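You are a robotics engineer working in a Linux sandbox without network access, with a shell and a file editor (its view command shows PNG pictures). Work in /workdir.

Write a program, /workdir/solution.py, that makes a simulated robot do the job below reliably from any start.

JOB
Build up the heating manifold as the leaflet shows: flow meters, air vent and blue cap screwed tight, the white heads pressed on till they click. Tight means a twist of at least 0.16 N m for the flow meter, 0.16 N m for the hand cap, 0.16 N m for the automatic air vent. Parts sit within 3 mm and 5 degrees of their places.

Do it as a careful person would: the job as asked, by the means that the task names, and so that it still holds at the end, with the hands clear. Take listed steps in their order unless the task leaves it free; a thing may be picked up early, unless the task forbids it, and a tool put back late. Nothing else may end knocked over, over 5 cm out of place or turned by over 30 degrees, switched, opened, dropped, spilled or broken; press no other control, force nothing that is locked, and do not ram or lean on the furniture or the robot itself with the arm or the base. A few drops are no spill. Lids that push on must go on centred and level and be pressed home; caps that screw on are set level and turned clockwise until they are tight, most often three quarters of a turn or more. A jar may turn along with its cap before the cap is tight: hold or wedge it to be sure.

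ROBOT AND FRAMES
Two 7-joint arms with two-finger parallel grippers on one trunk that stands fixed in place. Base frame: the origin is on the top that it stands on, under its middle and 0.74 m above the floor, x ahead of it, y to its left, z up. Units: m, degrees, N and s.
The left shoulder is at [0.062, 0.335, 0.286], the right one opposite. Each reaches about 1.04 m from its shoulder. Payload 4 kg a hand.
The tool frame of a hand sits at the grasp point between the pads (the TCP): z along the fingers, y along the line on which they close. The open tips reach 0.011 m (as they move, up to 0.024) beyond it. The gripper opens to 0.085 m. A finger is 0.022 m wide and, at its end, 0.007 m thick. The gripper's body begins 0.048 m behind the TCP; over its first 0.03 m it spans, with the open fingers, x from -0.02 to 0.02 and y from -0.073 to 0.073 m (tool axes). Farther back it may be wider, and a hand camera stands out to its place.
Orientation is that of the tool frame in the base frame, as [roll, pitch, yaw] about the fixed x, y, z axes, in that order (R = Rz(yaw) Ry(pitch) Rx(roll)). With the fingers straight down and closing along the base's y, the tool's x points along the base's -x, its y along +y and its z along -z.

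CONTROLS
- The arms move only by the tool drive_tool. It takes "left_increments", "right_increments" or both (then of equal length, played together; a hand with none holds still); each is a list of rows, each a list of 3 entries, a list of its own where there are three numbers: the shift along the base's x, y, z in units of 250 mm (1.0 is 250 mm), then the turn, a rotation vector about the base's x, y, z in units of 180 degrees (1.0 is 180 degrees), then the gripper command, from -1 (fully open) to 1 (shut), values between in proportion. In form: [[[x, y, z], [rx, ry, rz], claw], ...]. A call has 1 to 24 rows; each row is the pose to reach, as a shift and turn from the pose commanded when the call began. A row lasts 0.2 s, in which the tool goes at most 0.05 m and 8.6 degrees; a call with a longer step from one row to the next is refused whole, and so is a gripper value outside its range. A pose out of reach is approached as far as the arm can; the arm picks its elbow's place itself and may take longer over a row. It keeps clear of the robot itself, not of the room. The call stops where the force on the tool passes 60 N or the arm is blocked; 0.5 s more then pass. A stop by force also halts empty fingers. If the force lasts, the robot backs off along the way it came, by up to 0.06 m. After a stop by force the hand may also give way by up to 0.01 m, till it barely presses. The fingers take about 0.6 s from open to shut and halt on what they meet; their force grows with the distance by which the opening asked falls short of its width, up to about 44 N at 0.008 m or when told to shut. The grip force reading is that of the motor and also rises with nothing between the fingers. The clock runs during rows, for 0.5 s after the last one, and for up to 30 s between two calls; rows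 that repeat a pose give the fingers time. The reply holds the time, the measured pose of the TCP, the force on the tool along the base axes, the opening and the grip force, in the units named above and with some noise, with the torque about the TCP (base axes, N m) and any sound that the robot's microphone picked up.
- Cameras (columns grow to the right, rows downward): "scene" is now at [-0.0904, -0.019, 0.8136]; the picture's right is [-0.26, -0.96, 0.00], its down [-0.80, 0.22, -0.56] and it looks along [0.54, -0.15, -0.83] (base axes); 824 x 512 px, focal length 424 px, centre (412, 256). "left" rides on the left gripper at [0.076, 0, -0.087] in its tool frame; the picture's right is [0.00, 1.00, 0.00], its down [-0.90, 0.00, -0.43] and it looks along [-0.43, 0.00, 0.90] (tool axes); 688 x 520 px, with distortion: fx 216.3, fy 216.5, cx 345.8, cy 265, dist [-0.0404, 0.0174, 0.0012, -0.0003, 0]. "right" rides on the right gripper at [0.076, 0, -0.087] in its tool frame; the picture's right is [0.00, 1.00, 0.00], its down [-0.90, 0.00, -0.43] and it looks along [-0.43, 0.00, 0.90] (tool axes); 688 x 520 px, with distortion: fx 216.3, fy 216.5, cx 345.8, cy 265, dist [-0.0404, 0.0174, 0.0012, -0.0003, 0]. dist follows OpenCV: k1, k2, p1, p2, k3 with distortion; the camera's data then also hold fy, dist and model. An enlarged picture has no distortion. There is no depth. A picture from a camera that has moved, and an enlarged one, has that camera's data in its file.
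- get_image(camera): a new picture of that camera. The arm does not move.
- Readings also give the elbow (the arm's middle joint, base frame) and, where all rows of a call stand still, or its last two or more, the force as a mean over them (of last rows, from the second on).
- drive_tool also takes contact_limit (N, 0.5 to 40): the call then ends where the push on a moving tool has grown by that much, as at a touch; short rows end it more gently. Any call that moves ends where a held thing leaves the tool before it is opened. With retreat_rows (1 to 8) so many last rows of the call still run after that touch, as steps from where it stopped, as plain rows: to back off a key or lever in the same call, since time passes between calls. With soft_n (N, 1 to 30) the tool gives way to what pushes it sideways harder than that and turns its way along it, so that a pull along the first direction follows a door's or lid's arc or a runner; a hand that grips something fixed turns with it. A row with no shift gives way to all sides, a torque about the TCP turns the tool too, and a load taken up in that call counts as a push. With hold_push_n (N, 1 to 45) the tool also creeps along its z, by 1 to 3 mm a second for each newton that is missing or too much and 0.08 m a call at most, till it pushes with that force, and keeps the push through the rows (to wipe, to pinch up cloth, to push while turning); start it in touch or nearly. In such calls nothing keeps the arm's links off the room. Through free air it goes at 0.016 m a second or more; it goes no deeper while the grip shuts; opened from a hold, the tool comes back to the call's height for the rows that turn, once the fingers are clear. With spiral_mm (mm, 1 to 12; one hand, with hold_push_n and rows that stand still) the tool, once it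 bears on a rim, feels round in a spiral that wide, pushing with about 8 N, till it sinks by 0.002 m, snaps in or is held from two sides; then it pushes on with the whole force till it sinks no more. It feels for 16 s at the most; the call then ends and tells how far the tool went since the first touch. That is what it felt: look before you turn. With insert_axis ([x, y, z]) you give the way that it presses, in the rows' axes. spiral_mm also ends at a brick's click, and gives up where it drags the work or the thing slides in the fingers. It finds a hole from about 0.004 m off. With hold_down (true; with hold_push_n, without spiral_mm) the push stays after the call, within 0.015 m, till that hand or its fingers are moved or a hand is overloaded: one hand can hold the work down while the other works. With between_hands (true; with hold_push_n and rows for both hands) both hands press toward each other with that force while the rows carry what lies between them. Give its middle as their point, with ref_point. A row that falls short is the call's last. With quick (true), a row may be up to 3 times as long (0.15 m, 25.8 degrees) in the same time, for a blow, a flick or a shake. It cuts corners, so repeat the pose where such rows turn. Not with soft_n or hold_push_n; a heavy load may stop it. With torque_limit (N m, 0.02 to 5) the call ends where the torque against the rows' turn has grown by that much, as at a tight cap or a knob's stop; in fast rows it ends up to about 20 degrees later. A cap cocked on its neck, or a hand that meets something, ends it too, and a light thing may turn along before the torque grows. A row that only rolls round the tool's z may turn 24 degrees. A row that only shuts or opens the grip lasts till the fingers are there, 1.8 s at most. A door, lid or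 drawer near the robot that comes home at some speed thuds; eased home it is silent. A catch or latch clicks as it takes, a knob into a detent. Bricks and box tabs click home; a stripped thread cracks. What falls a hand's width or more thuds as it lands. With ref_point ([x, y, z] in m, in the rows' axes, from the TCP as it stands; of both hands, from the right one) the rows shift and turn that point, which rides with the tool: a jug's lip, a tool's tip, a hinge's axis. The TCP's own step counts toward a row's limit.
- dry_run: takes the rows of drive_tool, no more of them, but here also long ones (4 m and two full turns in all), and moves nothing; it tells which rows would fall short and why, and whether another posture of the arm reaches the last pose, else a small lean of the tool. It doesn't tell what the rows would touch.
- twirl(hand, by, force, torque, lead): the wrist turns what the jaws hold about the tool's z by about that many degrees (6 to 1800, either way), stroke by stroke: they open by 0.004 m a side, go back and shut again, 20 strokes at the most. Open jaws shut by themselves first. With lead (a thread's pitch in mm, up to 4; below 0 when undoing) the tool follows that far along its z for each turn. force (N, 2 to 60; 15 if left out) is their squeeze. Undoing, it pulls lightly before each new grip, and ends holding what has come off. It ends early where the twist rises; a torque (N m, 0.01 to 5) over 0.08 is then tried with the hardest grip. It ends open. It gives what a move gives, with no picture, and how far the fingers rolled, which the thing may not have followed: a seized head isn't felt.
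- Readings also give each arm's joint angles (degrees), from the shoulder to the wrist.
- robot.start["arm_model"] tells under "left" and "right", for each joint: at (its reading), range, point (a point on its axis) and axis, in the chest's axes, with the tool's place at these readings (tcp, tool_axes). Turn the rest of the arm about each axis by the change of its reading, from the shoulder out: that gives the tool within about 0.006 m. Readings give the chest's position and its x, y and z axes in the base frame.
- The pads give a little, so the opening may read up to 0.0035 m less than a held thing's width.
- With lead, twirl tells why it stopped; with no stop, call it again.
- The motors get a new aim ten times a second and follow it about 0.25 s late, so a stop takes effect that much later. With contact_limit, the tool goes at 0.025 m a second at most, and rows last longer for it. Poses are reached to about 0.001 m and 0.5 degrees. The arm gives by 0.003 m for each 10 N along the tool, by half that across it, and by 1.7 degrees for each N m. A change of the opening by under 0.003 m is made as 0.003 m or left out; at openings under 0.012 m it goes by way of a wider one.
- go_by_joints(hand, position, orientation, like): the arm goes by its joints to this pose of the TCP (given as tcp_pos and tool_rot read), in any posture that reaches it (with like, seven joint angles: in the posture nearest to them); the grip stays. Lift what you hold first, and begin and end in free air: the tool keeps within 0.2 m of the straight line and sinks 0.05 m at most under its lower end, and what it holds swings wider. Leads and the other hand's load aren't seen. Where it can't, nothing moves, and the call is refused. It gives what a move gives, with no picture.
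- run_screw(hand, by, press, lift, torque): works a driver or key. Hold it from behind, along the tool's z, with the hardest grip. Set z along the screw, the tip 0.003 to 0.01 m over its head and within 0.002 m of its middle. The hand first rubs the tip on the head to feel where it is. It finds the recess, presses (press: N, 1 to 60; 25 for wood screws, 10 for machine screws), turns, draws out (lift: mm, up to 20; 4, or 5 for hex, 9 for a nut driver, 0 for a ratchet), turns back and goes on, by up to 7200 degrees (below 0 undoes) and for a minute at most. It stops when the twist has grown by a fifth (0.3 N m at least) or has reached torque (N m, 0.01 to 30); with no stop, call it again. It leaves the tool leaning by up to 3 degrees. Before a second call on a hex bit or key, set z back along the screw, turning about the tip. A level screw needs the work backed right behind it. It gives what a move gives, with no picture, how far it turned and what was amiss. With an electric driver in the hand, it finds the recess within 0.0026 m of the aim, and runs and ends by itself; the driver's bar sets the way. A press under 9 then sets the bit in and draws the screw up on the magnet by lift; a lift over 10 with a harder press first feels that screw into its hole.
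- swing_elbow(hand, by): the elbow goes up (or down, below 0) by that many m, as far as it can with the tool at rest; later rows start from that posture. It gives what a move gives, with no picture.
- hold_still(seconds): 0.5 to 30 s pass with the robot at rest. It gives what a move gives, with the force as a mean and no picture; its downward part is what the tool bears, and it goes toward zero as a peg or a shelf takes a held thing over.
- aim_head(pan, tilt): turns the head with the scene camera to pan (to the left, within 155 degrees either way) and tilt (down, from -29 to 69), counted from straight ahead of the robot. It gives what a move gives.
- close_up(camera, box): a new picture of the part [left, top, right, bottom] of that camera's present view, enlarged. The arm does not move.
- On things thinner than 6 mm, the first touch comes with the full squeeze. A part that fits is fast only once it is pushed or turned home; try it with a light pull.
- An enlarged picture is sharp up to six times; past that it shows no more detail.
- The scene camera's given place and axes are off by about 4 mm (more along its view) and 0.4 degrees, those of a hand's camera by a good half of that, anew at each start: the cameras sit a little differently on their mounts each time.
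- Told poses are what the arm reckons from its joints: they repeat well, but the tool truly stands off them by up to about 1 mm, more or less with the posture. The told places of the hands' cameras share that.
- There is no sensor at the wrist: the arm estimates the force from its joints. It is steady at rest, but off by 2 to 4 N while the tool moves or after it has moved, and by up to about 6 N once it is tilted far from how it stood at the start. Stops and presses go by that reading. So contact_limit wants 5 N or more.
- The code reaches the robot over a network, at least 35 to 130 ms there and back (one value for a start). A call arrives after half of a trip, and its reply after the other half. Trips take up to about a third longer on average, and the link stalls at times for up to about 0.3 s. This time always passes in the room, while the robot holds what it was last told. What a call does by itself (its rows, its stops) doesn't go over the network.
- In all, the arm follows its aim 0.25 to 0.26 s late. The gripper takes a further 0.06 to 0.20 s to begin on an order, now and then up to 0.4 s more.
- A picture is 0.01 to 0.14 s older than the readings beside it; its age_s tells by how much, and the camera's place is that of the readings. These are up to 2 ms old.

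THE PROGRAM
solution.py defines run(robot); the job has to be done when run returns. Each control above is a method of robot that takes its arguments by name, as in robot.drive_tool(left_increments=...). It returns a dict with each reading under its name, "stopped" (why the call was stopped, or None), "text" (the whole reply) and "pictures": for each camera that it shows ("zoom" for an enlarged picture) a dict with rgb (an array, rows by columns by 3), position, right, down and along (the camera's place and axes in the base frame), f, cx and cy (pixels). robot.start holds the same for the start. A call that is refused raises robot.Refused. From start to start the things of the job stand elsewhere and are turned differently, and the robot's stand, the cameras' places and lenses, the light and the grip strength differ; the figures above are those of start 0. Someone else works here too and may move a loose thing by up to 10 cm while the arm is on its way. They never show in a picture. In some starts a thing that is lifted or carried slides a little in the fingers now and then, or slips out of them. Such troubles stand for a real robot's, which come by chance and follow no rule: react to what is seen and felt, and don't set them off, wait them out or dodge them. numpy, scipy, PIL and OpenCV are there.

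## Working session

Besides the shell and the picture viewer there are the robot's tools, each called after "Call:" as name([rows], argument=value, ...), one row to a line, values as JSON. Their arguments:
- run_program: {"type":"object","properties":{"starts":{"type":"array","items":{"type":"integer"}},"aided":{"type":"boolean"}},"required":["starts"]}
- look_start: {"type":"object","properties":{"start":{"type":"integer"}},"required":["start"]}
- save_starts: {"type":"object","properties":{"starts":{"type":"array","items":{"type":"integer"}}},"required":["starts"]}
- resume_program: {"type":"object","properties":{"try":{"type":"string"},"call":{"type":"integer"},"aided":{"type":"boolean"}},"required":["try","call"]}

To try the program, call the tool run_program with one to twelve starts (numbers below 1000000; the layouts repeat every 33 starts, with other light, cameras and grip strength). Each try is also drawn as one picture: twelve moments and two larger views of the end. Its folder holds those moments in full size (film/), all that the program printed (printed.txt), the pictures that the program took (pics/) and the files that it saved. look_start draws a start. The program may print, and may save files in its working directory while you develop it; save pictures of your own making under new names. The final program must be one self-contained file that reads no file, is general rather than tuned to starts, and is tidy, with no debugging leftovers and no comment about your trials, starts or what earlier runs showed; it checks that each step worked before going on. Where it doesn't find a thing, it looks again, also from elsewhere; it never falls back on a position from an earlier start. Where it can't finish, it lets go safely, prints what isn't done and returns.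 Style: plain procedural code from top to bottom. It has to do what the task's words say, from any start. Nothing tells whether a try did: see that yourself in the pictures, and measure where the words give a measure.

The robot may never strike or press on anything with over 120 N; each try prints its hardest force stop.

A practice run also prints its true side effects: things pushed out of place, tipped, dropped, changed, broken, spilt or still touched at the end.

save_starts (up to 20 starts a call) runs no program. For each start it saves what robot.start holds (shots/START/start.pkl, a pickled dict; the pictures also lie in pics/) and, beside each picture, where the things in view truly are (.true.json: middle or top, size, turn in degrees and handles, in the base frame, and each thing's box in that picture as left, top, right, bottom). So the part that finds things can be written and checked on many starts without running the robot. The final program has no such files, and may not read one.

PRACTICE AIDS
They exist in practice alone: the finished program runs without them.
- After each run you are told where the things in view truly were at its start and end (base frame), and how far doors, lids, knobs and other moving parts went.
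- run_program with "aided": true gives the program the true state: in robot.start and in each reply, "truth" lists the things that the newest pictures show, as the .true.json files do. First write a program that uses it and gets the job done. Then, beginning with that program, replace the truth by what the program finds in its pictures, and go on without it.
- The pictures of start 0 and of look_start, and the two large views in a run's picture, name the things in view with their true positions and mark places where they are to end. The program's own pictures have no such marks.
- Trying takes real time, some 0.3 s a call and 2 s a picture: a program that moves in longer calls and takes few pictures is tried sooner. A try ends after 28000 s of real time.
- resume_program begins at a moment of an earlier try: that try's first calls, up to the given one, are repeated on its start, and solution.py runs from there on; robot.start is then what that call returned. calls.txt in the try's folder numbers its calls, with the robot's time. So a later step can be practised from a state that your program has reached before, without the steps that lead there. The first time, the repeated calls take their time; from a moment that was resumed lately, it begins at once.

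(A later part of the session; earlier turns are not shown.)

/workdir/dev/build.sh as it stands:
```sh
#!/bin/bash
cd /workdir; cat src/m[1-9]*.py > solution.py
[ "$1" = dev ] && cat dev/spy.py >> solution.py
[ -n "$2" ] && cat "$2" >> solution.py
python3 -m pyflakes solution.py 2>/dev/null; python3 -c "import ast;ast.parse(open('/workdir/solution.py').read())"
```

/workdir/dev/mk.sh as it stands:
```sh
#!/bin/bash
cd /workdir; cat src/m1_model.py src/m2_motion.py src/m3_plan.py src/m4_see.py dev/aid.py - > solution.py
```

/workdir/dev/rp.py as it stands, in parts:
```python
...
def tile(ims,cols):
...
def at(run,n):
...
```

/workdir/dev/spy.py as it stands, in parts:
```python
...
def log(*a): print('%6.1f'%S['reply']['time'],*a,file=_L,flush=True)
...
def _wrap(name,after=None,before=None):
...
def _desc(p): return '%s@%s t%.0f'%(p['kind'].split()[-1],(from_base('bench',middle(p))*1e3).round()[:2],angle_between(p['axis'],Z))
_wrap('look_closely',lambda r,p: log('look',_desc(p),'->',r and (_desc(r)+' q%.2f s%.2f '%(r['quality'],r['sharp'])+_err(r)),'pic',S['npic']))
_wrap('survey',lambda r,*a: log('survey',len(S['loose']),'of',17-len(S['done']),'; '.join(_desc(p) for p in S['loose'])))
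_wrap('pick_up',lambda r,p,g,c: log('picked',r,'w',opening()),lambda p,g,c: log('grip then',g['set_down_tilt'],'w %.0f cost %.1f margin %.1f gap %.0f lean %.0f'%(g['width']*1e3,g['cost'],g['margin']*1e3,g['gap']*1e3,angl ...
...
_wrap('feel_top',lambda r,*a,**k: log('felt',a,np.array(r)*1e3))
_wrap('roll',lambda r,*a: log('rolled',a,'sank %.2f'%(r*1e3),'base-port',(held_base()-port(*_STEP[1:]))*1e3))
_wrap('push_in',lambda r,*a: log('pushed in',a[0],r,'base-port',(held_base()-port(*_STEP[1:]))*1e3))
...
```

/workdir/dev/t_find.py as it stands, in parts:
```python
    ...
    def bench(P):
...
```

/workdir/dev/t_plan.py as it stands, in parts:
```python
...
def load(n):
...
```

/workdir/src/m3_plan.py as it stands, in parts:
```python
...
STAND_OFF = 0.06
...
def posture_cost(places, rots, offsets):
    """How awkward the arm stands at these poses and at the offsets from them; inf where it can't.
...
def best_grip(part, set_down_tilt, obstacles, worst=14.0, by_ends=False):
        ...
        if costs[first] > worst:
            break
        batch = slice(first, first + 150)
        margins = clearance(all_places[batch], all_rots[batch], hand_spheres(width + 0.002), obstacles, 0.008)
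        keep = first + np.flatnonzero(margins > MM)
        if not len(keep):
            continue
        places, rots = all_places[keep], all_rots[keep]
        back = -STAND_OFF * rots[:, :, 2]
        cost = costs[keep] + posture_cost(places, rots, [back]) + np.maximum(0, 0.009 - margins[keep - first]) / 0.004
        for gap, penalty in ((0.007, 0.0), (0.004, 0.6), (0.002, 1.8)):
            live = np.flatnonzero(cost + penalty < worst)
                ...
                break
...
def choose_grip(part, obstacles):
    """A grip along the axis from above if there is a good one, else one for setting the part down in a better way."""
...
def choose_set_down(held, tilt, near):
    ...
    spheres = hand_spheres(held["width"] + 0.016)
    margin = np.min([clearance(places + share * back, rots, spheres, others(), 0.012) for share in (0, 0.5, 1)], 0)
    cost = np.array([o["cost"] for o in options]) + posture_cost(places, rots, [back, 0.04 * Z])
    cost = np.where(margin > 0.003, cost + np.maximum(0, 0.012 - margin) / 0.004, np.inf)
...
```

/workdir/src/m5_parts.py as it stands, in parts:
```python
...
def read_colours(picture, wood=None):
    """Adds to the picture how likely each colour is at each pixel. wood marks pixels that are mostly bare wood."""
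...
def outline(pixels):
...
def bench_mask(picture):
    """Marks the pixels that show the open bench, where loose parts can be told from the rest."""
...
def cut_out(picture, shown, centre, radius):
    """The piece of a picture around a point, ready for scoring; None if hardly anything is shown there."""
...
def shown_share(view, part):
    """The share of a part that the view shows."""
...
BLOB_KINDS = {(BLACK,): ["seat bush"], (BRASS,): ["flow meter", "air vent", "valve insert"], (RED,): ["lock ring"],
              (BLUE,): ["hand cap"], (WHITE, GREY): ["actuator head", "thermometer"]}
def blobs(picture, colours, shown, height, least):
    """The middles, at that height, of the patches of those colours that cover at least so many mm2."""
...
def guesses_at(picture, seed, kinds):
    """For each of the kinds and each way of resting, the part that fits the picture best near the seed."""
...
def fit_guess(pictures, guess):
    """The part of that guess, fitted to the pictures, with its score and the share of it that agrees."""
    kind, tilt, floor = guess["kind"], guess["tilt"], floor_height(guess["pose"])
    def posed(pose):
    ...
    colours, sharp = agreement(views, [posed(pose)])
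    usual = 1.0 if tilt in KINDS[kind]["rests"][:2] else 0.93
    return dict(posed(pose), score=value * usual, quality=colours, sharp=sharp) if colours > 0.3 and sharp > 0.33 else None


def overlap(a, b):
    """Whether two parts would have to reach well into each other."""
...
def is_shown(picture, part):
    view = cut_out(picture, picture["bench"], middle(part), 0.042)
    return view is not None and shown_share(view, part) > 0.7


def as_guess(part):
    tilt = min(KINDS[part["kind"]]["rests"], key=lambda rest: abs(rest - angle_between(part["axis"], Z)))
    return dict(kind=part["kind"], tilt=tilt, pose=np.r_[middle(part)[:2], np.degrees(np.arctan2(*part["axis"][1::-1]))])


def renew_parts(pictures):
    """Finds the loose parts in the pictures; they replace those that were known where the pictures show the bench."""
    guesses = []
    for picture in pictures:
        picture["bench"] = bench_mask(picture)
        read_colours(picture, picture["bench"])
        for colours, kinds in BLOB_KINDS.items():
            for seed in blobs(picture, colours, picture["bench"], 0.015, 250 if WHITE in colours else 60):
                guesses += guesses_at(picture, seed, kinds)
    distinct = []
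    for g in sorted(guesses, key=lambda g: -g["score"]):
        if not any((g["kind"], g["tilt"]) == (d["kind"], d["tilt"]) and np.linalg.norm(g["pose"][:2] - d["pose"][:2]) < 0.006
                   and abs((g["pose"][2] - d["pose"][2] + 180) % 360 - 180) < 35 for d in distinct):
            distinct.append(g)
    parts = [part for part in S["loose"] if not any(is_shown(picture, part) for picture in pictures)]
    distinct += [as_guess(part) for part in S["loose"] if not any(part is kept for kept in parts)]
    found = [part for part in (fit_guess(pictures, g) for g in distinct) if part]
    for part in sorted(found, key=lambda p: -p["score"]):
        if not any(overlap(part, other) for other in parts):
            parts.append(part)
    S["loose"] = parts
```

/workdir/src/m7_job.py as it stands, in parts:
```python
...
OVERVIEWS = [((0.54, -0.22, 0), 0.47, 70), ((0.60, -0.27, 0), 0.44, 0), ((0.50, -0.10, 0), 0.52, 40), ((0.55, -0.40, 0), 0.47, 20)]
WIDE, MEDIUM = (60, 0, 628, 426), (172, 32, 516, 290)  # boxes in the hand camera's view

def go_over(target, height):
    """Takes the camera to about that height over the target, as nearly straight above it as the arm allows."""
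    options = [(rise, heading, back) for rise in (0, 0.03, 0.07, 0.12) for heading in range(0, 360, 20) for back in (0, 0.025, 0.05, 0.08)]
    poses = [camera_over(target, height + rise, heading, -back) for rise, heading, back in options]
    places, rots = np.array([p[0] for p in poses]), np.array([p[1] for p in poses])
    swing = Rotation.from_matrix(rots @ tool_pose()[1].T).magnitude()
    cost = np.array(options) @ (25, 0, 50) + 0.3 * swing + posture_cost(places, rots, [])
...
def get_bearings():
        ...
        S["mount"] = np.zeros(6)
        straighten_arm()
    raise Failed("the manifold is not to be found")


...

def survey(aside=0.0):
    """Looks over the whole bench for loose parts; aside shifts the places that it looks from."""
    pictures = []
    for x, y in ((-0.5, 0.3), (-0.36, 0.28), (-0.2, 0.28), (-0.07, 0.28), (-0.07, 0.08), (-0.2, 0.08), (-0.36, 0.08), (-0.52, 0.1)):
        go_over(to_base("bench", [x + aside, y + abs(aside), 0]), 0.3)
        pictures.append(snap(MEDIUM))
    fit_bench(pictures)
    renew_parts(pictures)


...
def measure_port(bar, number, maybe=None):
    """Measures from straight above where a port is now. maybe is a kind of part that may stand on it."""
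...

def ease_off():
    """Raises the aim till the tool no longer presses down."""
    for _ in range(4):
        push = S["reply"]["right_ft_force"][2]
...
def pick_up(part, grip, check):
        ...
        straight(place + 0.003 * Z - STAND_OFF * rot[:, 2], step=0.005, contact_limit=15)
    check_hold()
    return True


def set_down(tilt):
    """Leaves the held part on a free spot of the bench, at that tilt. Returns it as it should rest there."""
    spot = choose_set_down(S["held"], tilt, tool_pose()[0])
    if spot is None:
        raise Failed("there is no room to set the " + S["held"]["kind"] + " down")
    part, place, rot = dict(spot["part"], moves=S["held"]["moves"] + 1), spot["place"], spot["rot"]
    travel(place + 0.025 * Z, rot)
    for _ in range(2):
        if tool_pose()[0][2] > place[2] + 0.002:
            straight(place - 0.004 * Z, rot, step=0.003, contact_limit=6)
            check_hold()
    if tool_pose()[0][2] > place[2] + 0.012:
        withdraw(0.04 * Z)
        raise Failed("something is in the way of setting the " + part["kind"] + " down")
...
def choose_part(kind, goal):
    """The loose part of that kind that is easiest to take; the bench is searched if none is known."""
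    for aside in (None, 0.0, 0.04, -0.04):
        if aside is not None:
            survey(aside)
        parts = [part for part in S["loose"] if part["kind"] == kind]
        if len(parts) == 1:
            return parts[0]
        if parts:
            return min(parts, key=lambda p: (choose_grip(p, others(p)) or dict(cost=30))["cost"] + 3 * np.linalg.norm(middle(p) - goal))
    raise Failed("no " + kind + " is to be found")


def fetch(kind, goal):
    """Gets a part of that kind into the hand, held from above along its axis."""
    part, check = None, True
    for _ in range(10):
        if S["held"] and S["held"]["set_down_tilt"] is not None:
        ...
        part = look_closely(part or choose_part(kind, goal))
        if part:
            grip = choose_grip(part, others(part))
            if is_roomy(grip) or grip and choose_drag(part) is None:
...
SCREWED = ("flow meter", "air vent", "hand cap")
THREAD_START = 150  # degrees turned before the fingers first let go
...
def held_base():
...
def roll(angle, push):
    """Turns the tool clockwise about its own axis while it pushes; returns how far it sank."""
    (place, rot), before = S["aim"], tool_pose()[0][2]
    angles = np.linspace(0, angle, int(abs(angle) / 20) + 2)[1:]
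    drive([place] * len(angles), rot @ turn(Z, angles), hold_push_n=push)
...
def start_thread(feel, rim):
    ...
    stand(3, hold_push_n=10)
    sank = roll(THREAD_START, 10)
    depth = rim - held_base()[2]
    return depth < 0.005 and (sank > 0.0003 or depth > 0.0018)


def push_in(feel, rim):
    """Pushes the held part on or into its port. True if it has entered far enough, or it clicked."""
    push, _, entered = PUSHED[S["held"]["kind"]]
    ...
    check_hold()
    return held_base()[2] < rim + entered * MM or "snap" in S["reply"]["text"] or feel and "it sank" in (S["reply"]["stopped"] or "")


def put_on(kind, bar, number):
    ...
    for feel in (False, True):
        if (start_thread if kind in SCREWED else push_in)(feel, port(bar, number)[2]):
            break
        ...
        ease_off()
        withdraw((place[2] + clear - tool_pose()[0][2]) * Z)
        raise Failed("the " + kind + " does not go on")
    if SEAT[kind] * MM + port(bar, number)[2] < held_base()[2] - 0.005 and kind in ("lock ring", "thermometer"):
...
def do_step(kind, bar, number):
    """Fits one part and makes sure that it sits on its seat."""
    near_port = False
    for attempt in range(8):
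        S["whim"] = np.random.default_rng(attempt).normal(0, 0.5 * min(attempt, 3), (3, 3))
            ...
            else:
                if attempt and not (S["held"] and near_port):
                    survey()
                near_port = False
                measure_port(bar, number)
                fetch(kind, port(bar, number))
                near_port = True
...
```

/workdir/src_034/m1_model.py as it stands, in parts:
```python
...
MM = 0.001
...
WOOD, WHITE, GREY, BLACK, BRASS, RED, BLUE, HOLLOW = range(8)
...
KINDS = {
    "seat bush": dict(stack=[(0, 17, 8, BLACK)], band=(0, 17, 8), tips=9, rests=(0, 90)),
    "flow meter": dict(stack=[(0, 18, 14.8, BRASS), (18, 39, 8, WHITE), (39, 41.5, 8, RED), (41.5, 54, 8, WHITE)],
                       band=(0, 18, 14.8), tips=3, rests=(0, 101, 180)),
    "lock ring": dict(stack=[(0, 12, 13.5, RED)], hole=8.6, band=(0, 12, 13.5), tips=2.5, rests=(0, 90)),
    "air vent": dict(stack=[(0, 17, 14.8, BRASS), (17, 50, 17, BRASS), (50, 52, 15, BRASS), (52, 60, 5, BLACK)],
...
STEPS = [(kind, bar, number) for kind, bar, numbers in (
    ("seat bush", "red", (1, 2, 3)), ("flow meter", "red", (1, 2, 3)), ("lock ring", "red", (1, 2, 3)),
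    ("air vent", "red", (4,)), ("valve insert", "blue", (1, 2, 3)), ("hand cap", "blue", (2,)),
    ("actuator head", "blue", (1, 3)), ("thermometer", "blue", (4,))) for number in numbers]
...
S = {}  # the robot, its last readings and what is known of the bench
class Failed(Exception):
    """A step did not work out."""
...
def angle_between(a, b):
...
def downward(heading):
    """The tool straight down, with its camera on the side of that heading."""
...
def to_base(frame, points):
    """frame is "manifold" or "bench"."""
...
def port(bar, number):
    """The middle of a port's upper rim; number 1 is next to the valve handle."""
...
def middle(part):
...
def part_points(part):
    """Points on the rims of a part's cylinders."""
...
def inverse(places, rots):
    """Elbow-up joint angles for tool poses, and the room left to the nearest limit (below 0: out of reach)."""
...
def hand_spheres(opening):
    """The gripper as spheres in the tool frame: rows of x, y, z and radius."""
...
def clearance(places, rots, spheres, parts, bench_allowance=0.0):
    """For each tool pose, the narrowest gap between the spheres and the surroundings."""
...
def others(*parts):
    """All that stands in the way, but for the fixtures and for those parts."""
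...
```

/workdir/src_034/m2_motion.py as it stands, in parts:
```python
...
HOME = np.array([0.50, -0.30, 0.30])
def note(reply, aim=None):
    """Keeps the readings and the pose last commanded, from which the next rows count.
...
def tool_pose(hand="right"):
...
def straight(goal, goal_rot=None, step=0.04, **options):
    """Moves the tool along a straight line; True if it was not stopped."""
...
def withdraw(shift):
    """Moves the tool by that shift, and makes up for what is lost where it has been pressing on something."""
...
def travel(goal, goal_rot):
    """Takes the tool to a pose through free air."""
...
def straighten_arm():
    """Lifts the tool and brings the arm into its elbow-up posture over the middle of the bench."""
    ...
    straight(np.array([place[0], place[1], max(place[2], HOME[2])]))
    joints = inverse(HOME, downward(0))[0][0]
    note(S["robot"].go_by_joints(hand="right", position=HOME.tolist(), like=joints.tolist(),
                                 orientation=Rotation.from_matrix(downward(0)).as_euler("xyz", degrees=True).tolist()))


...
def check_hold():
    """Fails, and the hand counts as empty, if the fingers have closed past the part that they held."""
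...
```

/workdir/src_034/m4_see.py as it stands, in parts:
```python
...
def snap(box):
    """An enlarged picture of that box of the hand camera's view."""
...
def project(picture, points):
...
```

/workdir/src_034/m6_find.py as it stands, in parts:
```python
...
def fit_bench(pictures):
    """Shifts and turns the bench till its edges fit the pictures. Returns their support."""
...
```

```bash
cd /workdir && python3 - <<'EOF'
def sub(p,pairs):
    s=open(p).read()
    for a,b in pairs:
        assert s.count(a)==1,(p,a,s.count(a))
        s=s.replace(a,b)
    open(p,'w').write(s)
sub('src/m2_motion.py',[
('''            return
        straighten_arm()
    raise Failed("the arm does not get there")''','''            return
        pressing = np.linalg.norm(S["reply"]["right_ft_force"]) > 10
        straighten_arm()
        if pressing:
            raise Failed("something is in the way")
    raise Failed("the arm does not get there")'''),
('''    joints = inverse(HOME, downward(0))[0][0]
    note(S["robot"].go_by_joints(hand="right", position=HOME.tolist(), like=joints.tolist(),
                                 orientation=Rotation.from_matrix(downward(0)).as_euler("xyz", degrees=True).tolist()))
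''','''    joints, angles = inverse(HOME, downward(0))[0][0], Rotation.from_matrix(downward(0)).as_euler("xyz", degrees=True)
    for _ in range(2):
        try:
            note(S["robot"].go_by_joints(hand="right", position=HOME.tolist(), orientation=angles.tolist(), like=joints.tolist()))
            return
        except S["robot"].Refused:
            straight(HOME, downward(0))
'''),
])
sub('src/m3_plan.py',[
('''clearance(places + share * back, rots, spheres, others(), 0.012) for share in (0, 0.5, 1)], 0)
    cost = np.array([o["cost"] for o in options]) + posture_cost(places, rots, [back, 0.04 * Z])''',
'''clearance(places + shift, rots, spheres, others(), 0.012) for shift in (0, back / 2, back, up / 2, up)], 0)
    cost = np.array([o["cost"] for o in options]) + posture_cost(places, rots, [back, up])'''),
('''    back = -STAND_OFF * rots[:, :, 2]
    spheres = hand_spheres(held["width"] + 0.016)''','''    back, up = -STAND_OFF * rots[:, :, 2], STAND_OFF * Z
    spheres = hand_spheres(held["width"] + 0.016)'''),
])
sub('src/m7_job.py',[
('''as the arm allows."""
''','''as the arm allows."""
    joints = S["reply"]["right_joint angles"]
    if not S["held"] and (abs(joints[2]) > 60 or joints[5] < 0):  # the elbow has swung aside or the wrist has flipped
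        straighten_arm()
'''),
('''def survey(aside=0.0):
    """Looks over the whole bench for loose parts; aside shifts the places that it looks from."""
    pictures = []
    for x, y in ((-0.5, 0.3), (-0.36, 0.28), (-0.2, 0.28), (-0.07, 0.28), (-0.07, 0.08), (-0.2, 0.08), (-0.36, 0.08), (-0.52, 0.1)):
        go_over(to_base("bench", [x + aside, y + abs(aside), 0]), 0.3)
        pictures.append(snap(MEDIUM))
    fit_bench(pictures)
    renew_parts(pictures)
''','''def parts_missing():
    return len(STEPS) - len(S["done"]) - len(S["loose"]) - bool(S["held"])


def survey():
    """Looks over the whole bench for loose parts, and again from other places while some are missing."""
    for aside in (0.0, 0.04, -0.04):
        pictures = []
        for x, y in SURVEY_PLACES:
            go_over(to_base("bench", [x + aside, y + abs(aside), 0]), 0.3)
            pictures.append(snap(MEDIUM))
        fit_bench(pictures)
        renew_parts(pictures)
        if parts_missing() <= 0:
            return
'''),
('''WIDE, MEDIUM =''','''SURVEY_PLACES = [(-0.5, 0.3), (-0.36, 0.28), (-0.2, 0.28), (-0.07, 0.28), (-0.07, 0.08), (-0.2, 0.08), (-0.36, 0.08), (-0.52, 0.1)]
WIDE, MEDIUM ='''),
('''    travel(place + 0.025 * Z, rot)
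    for _ in range(2):''','''    travel(place + STAND_OFF * Z, rot)
    for _ in range(3):'''),
('''    if tool_pose()[0][2] > place[2] + 0.012:
        withdraw(0.04 * Z)''','''    if tool_pose()[0][2] > place[2] + 0.009:
        withdraw(0.04 * Z)'''),
('''    """The loose part of that kind that is easiest to take; the bench is searched if none is known."""
    for aside in (None, 0.0, 0.04, -0.04):
        if aside is not None:
            survey(aside)
        parts = [part for part in S["loose"] if part["kind"] == kind]
        if len(parts) == 1:
            return parts[0]
        if parts:
            return min(parts, key=lambda p: (choose_grip(p, others(p)) or dict(cost=30))["cost"] + 3 * np.linalg.norm(middle(p) - goal))
    raise Failed("no " + kind + " is to be found")
''','''    """The loose part of that kind that is easiest to take."""
    parts = [part for part in S["loose"] if part["kind"] == kind]
    if not parts:
        raise Failed("no " + kind + " is to be found")
    if len(parts) == 1:
        return parts[0]
    return min(parts, key=lambda p: (choose_grip(p, others(p)) or dict(cost=30))["cost"] + 3 * np.linalg.norm(middle(p) - goal))
'''),
('''    part, check = None, True
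    for _ in range(10):''','''    part, check, surveyed = None, True, False
    for _ in range(10):'''),
('''        if part:
            grip = choose_grip(part, others(part))''','''        if parts_missing() > 0 and not surveyed:
            survey()
            part, surveyed = None, True
        if part:
            grip = choose_grip(part, others(part))'''),
('''    """Turns the tool clockwise about its own axis while it pushes; returns how far it sank."""
    (place, rot), before = S["aim"], tool_pose()[0][2]
''','''    """Turns the tool clockwise about its own axis while it pushes."""
    place, rot = S["aim"]
'''),
('''    check_hold()
    return before - tool_pose()[0][2]


def start_thread(feel, rim):''','''    check_hold()


def is_fast():
    """Pulls lightly at the held part. True if its port keeps it from rising."""
    ease_off()
    limit = tool_pose()[0][2] + 0.0015
    for _ in range(10):
        if tool_pose()[0][2] < limit and S["reply"]["right_ft_force"][2] > -5:
            straight(S["aim"][0] + 0.002 * Z)
    check_hold()
    return tool_pose()[0][2] < limit


def start_thread(feel):'''),
('''    sank = roll(THREAD_START, 10)
    depth = rim - held_base()[2]
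    return depth < 0.005 and (sank > 0.0003 or depth > 0.0018)
''','''    roll(THREAD_START, 10)
    return is_fast()
'''),
('''True if it has entered far enough, or it clicked."""''','''True if it has entered far enough, has clicked or is fast."""'''),
('''    return held_base()[2] < rim + entered * MM or "snap" in S["reply"]["text"] or feel and "it sank" in (S["reply"]["stopped"] or "")
''','''    has_sunk = held_base()[2] < rim + entered * MM or feel and "it sank" in (S["reply"]["stopped"] or "")
    return has_sunk or "snap" in S["reply"]["text"] or is_fast()
'''),
('''        if (start_thread if kind in SCREWED else push_in)(feel, port(bar, number)[2]):''','''        if start_thread(feel) if kind in SCREWED else push_in(feel, port(bar, number)[2]):'''),
('''    else:
        ease_off()
        withdraw((place[2] + clear''','''    else:
        withdraw((place[2] + clear'''),
('''    near_port = False
    for attempt in range(8):''','''    near_port = False
    for attempt in range(10):'''),
('''                if attempt and not (S["held"] and near_port):
                    survey()
                near_port = False
                measure_port(bar, number)
''','''                near_port = near_port and bool(S["held"])
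                measure_port(bar, number)
                if attempt and not near_port:
                    survey()
'''),
])
sub('dev/spy.py',[
("""_wrap('roll',lambda r,*a: log('rolled',a,'sank %.2f'%(r*1e3),'base-port',(held_base()-port(*_STEP[1:]))*1e3))""",
 """_wrap('is_fast',lambda r: log('fast',r,'F',S['reply']['right_ft_force'],'base-port',(held_base()-port(*_STEP[1:]))*1e3))"""),
("""'of',17-len(S['done']),""","""'of',17-len(S['done'])-bool(S['held']),'pic',S['npic'],"""),
])
EOF
dev/build.sh dev; cat /tmp/r1.txt /tmp/r2.txt | cut -c1-400
```

```text
034_start11 89s [(28, 12, 14, 14, []), (30, 12, 14, 14, []), (69, 6, 8, 8, []), (79, 4, 6, 6, []), (91, 2, 3, 3, [('thermometer', 12)]), (101, 1, 2, 2, [('thermometer', 15)]), (103, 1, 2, 2, [('thermometer', 15)])]
038_start2 131s []
034_start14 90s []
034_start17 84s []
038_start13 122s [(123, 1, 3, 2, []), (125, 2, 3, 2, [])]
038_start15 110s [(82, 4, 5, 5, [('thermometer', 14)]), (133, 0, 2, 1, [])]
034_start3 132s [(63, 9, 11, 11, [])]
034_start8 143s []
034_start9 78s []
038_start4 82s [(62, 6, 8, 8, []), (92, 1, 3, 2, [])]
038_start5 114s [(36, 12, 13, 13, [('valve insert', 5)])]
```

```bash
cd /workdir && tail -3 /tmp/r1.txt /tmp/r2.txt | cut -c1-300; python3 - <<'EOF'
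p='src/m5_parts.py'; s=open(p).read()
a='''    view = cut_out(picture, picture["bench"], middle(part), 0.042)
    return view is not None and shown_share(view, part) > 0.7
'''
b='''    """Whether the part lies wholly within the picture, and little of it is hidden."""
    view, pixels = cut_out(picture, picture["bench"], middle(part), 0.042), project(picture, part_points(part))
    return view is not None and shown_share(view, part) > 0.7 and (0 < pixels).all() and (pixels < picture["bench"].shape[::-1]).all()
'''
assert a in s; open(p,'w').write(s.replace(a,b))
EOF
cat > /tmp/a.py <<'EOF'
exec(open('/workdir/dev/rp.py').read())
ims=[]
for run,n in (('038_start13',123),('038_start13',125),('038_start15',133),('038_start4',92),('034_start11',101),('038_start15',82),('038_start5',36),('034_start3',63)):
    p=at(run,n); old=list(S['loose']); renew_parts([p]); im=p['rgb'][...,::-1].copy()
    print(run,n,[(q['kind'],round(angle_between(q['axis'],Z)),round(q['quality'],2),round(q['sharp'],2)) for q in S['loose'] if not any(q is o for o in old)])
    for q in S['loose']:
        cv2.polylines(im,[outline(project(p,part_points(q)))],True,(0,255,0) if not any(q is o for o in old) else (255,0,255),2,shift=4)
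    ims.append(cv2.resize(im,None,fx=0.45,fy=0.45,interpolation=cv2.INTER_AREA))
cv2.imwrite('/tmp/m.png',tile(ims,4))
EOF
python3 /tmp/a.py
```

```text
038_start13 123 [('actuator head', 90, np.float64(0.98), np.float64(0.74)), ('seat bush', 90, np.float64(0.47), np.float64(0.33))]
038_start13 125 []
038_start15 133 [('thermometer', 0, np.float64(1.02), np.float64(0.56)), ('seat bush', 90, np.float64(0.41), np.float64(0.37))]
038_start4 92 [('actuator head', 90, np.float64(1.03), np.float64(0.79)), ('seat bush', 90, np.float64(0.5), np.float64(0.42))]
034_start11 101 [('actuator head', 90, np.float64(0.98), np.float64(0.74)), ('thermometer', 50, np.float64(0.95), np.float64(0.55))]
038_start15 82 [('thermometer', 50, np.float64(0.94), np.float64(0.44)), ('valve insert', 0, np.float64(0.97), np.float64(0.84))]
038_start5 36 [('flow meter', 101, np.float64(0.91), np.float64(0.66))]
034_start3 63 [('lock ring', 0, np.float64(1.0), np.float64(0.87)), ('valve insert', 0, np.float64(0.86), np.float64(0.8))]tail: option used in invalid context -- 3
```

View /tmp/m.png

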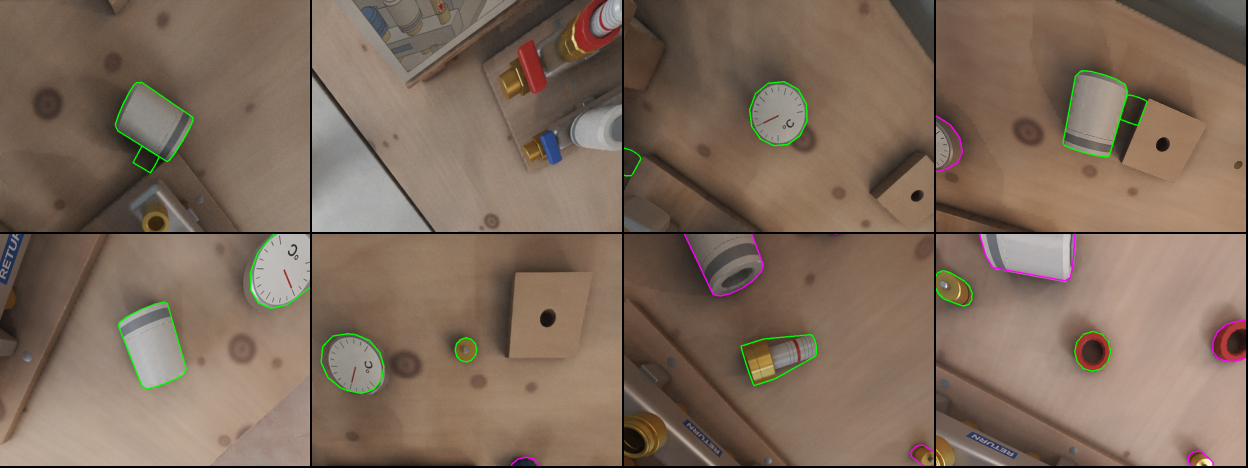

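```bash
cd /workdir && cat > /tmp/a.py <<'EOF'
exec(open('/workdir/dev/rp.py').read())
import collections
q=collections.defaultdict(list)
for f in glob.glob('/workdir/runs/03[148]_start*/state_00.pkl')+glob.glob('/workdir/states/*.pkl'):
    s=pickle.load(open(f,'rb'))
    for p in s['loose']:
        if 'quality' in p: q[p['kind']].append((p['quality'],p['sharp'],p['quality']+p['sharp']))
for k,v in q.items(): print(k,len(v),np.min(v,0),np.sort(np.array(v)[:,2])[:4])
EOF
python3 /tmp/a.py; cat /tmp/r2.txt | tail -n 2 | cut -c1-400; cat /tmp/r1.txt | tail -n 1 | cut -c1-400
```

```text
actuator head 75 [0.31 0.36 1.01] [1.01 1.18 1.18 1.19]
air vent 38 [0.86 0.51 1.4 ] [1.4  1.41 1.41 1.42]
hand cap 38 [0.75 0.49 1.28] [1.28 1.28 1.31 1.32]
flow meter 114 [0.75 0.34 1.12] [1.12 1.12 1.22 1.22]
thermometer 38 [0.41 0.41 0.82] [0.82 1.16 1.22 1.29]
lock ring 114 [0.87 0.57 1.43] [1.43 1.43 1.47 1.47]
valve insert 110 [0.59 0.44 1.06] [1.06 1.06 1.25 1.25]
seat bush 109 [0.32 0.41 0.86] [0.86 0.86 1.01 1.01]
038_start10 152s []
038_start12 193s [(43, 12, 16, 13, []), (60, 15, 15, 13, []), (77, 15, 15, 13, []), (94, 15, 15, 13, []), (111, 15, 15, 13, []), (126, 15, 15, 13, [])]
038_start6 82s [(99, 1, 2, 2, [('thermometer', 14)])]
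```

```bash
cd /workdir && python3 - <<'EOF'
p='src/m5_parts.py'; s=open(p).read()
old=s[s.index('def as_guess(part):'):]
new='''def as_guess(part):
    tilt = min(KINDS[part["kind"]]["rests"], key=lambda rest: abs(rest - angle_between(part["axis"], Z)))
    return dict(kind=part["kind"], tilt=tilt, pose=np.r_[middle(part)[:2], np.degrees(np.arctan2(*part["axis"][1::-1]))], known=True)


def new_guesses(pictures):
    guesses, distinct = [], []
    for picture in pictures:
        for colours, kinds in BLOB_KINDS.items():
            for seed in blobs(picture, colours, picture["bench"], 0.015, 250 if WHITE in colours else 60):
                guesses += guesses_at(picture, seed, kinds)
    for g in sorted(guesses, key=lambda g: -g["score"]):
        if not any((g["kind"], g["tilt"]) == (d["kind"], d["tilt"]) and np.linalg.norm(g["pose"][:2] - d["pose"][:2]) < 0.006
                   and abs((g["pose"][2] - d["pose"][2] + 180) % 360 - 180) < 35 for d in distinct):
            distinct.append(g)
    return distinct


def renew_parts(pictures):
    """Finds the loose parts in the pictures; they replace those that were known where the pictures show the bench."""
    for picture in pictures:
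        picture["bench"] = bench_mask(picture)
        read_colours(picture, picture["bench"])
    parts = [part for part in S["loose"] if not any(is_shown(picture, part) for picture in pictures)]
    guesses = new_guesses(pictures) + [as_guess(part) for part in S["loose"] if not any(part is kept for kept in parts)]
    for part in sorted(filter(None, (fit_guess(pictures, guess) for guess in guesses)), key=lambda p: -p["score"]):
        if not any(overlap(part, other) for other in parts):
            parts.append(part)
    wanted, S["loose"] = [kind for kind, _, _ in STEPS[len(S["done"]):]], []
    for part in sorted(parts, key=lambda p: -p.get("match", 1)):  # a poor match beyond the leaflet's number is a shadow
        if part.get("match", 1) > 0.55 or wanted.count(part["kind"]) > sum(p["kind"] == part["kind"] for p in S["loose"]):
            S["loose"].append(part)
'''
s=s.replace(old,new)
a='''    usual = 1.0 if tilt in KINDS[kind]["rests"][:2] else 0.93
    return dict(posed(pose), score=value * usual, quality=colours, sharp=sharp) if colours > 0.3 and sharp > 0.33 else None
'''
b='''    likely = 1.05 if guess.get("known") else 1.0 if tilt in KINDS[kind]["rests"][:2] else 0.93
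    return dict(posed(pose), score=value * likely, match=(colours + sharp) / 2) if colours > 0.3 and sharp > 0.33 else None
'''
assert a in s; s=s.replace(a,b)
s=s.replace("fitted to the pictures, with its score and the share of it that agrees.","fitted to the pictures, with its score and how well it matches them; or None.")
open(p,'w').write(s)
p='dev/spy.py'; s=open(p).read()
s=s.replace("""' q%.2f s%.2f '%(r['quality'],r['sharp'])""","""' m%.2f '%r['match']""")
open(p,'w').write(s)
EOF
sed -i "s/round(q\['quality'\],2),round(q\['sharp'\],2)/round(q['match'],2)/" /tmp/a.py
cat > /tmp/b.py <<'EOF'
exec(open('/workdir/dev/rp.py').read())
for run,n in (('038_start13',123),('038_start15',133),('038_start4',92),('034_start11',101),('034_start11',91),('038_start15',82),('038_start6',99),('038_start2',20)):
    p=at(run,n); old=list(S['loose']); renew_parts([p])
    print(run,n,[(q['kind'],round(angle_between(q['axis'],Z))) for q in old if 'ther' in q['kind']],len(old),len(S['loose']),[(q['kind'],round(angle_between(q['axis'],Z)),round(q['match'],2),round(q['score'])) for q in S['loose'] if not any(q is o for o in old)])
EOF
python3 /tmp/b.py | sed 's/np.float64//g'
```

```text
038_start13 123 [('thermometer', 0)] 1 2 [('actuator head', 90, (0.86), 2529)]
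038_start15 133 [] 0 1 [('thermometer', 0, (0.79), 1918)]
038_start4 92 [('thermometer', 0)] 1 2 [('actuator head', 90, (0.91), 2815)]
034_start11 101 [('thermometer', 50)] 1 2 [('actuator head', 90, (0.86), 2665), ('thermometer', 50, (0.75), 1781)]
034_start11 91 [('thermometer', 0)] 2 3 [('actuator head', 90, (0.85), 2583), ('thermometer', 0, (0.62), 1410)]
038_start15 82 [('thermometer', 0)] 4 5 [('valve insert', 0, (0.9), 392), ('thermometer', 50, (0.69), 1764)]
038_start6 99 [('thermometer', 0)] 1 2 [('actuator head', 0, (0.9), 2033)]
038_start2 20 [('thermometer', 0)] 15 16 [('seat bush', 0, (0.88), 382)]
```

```bash
cd /workdir && dev/build.sh dev
```

```text
(no output)
```

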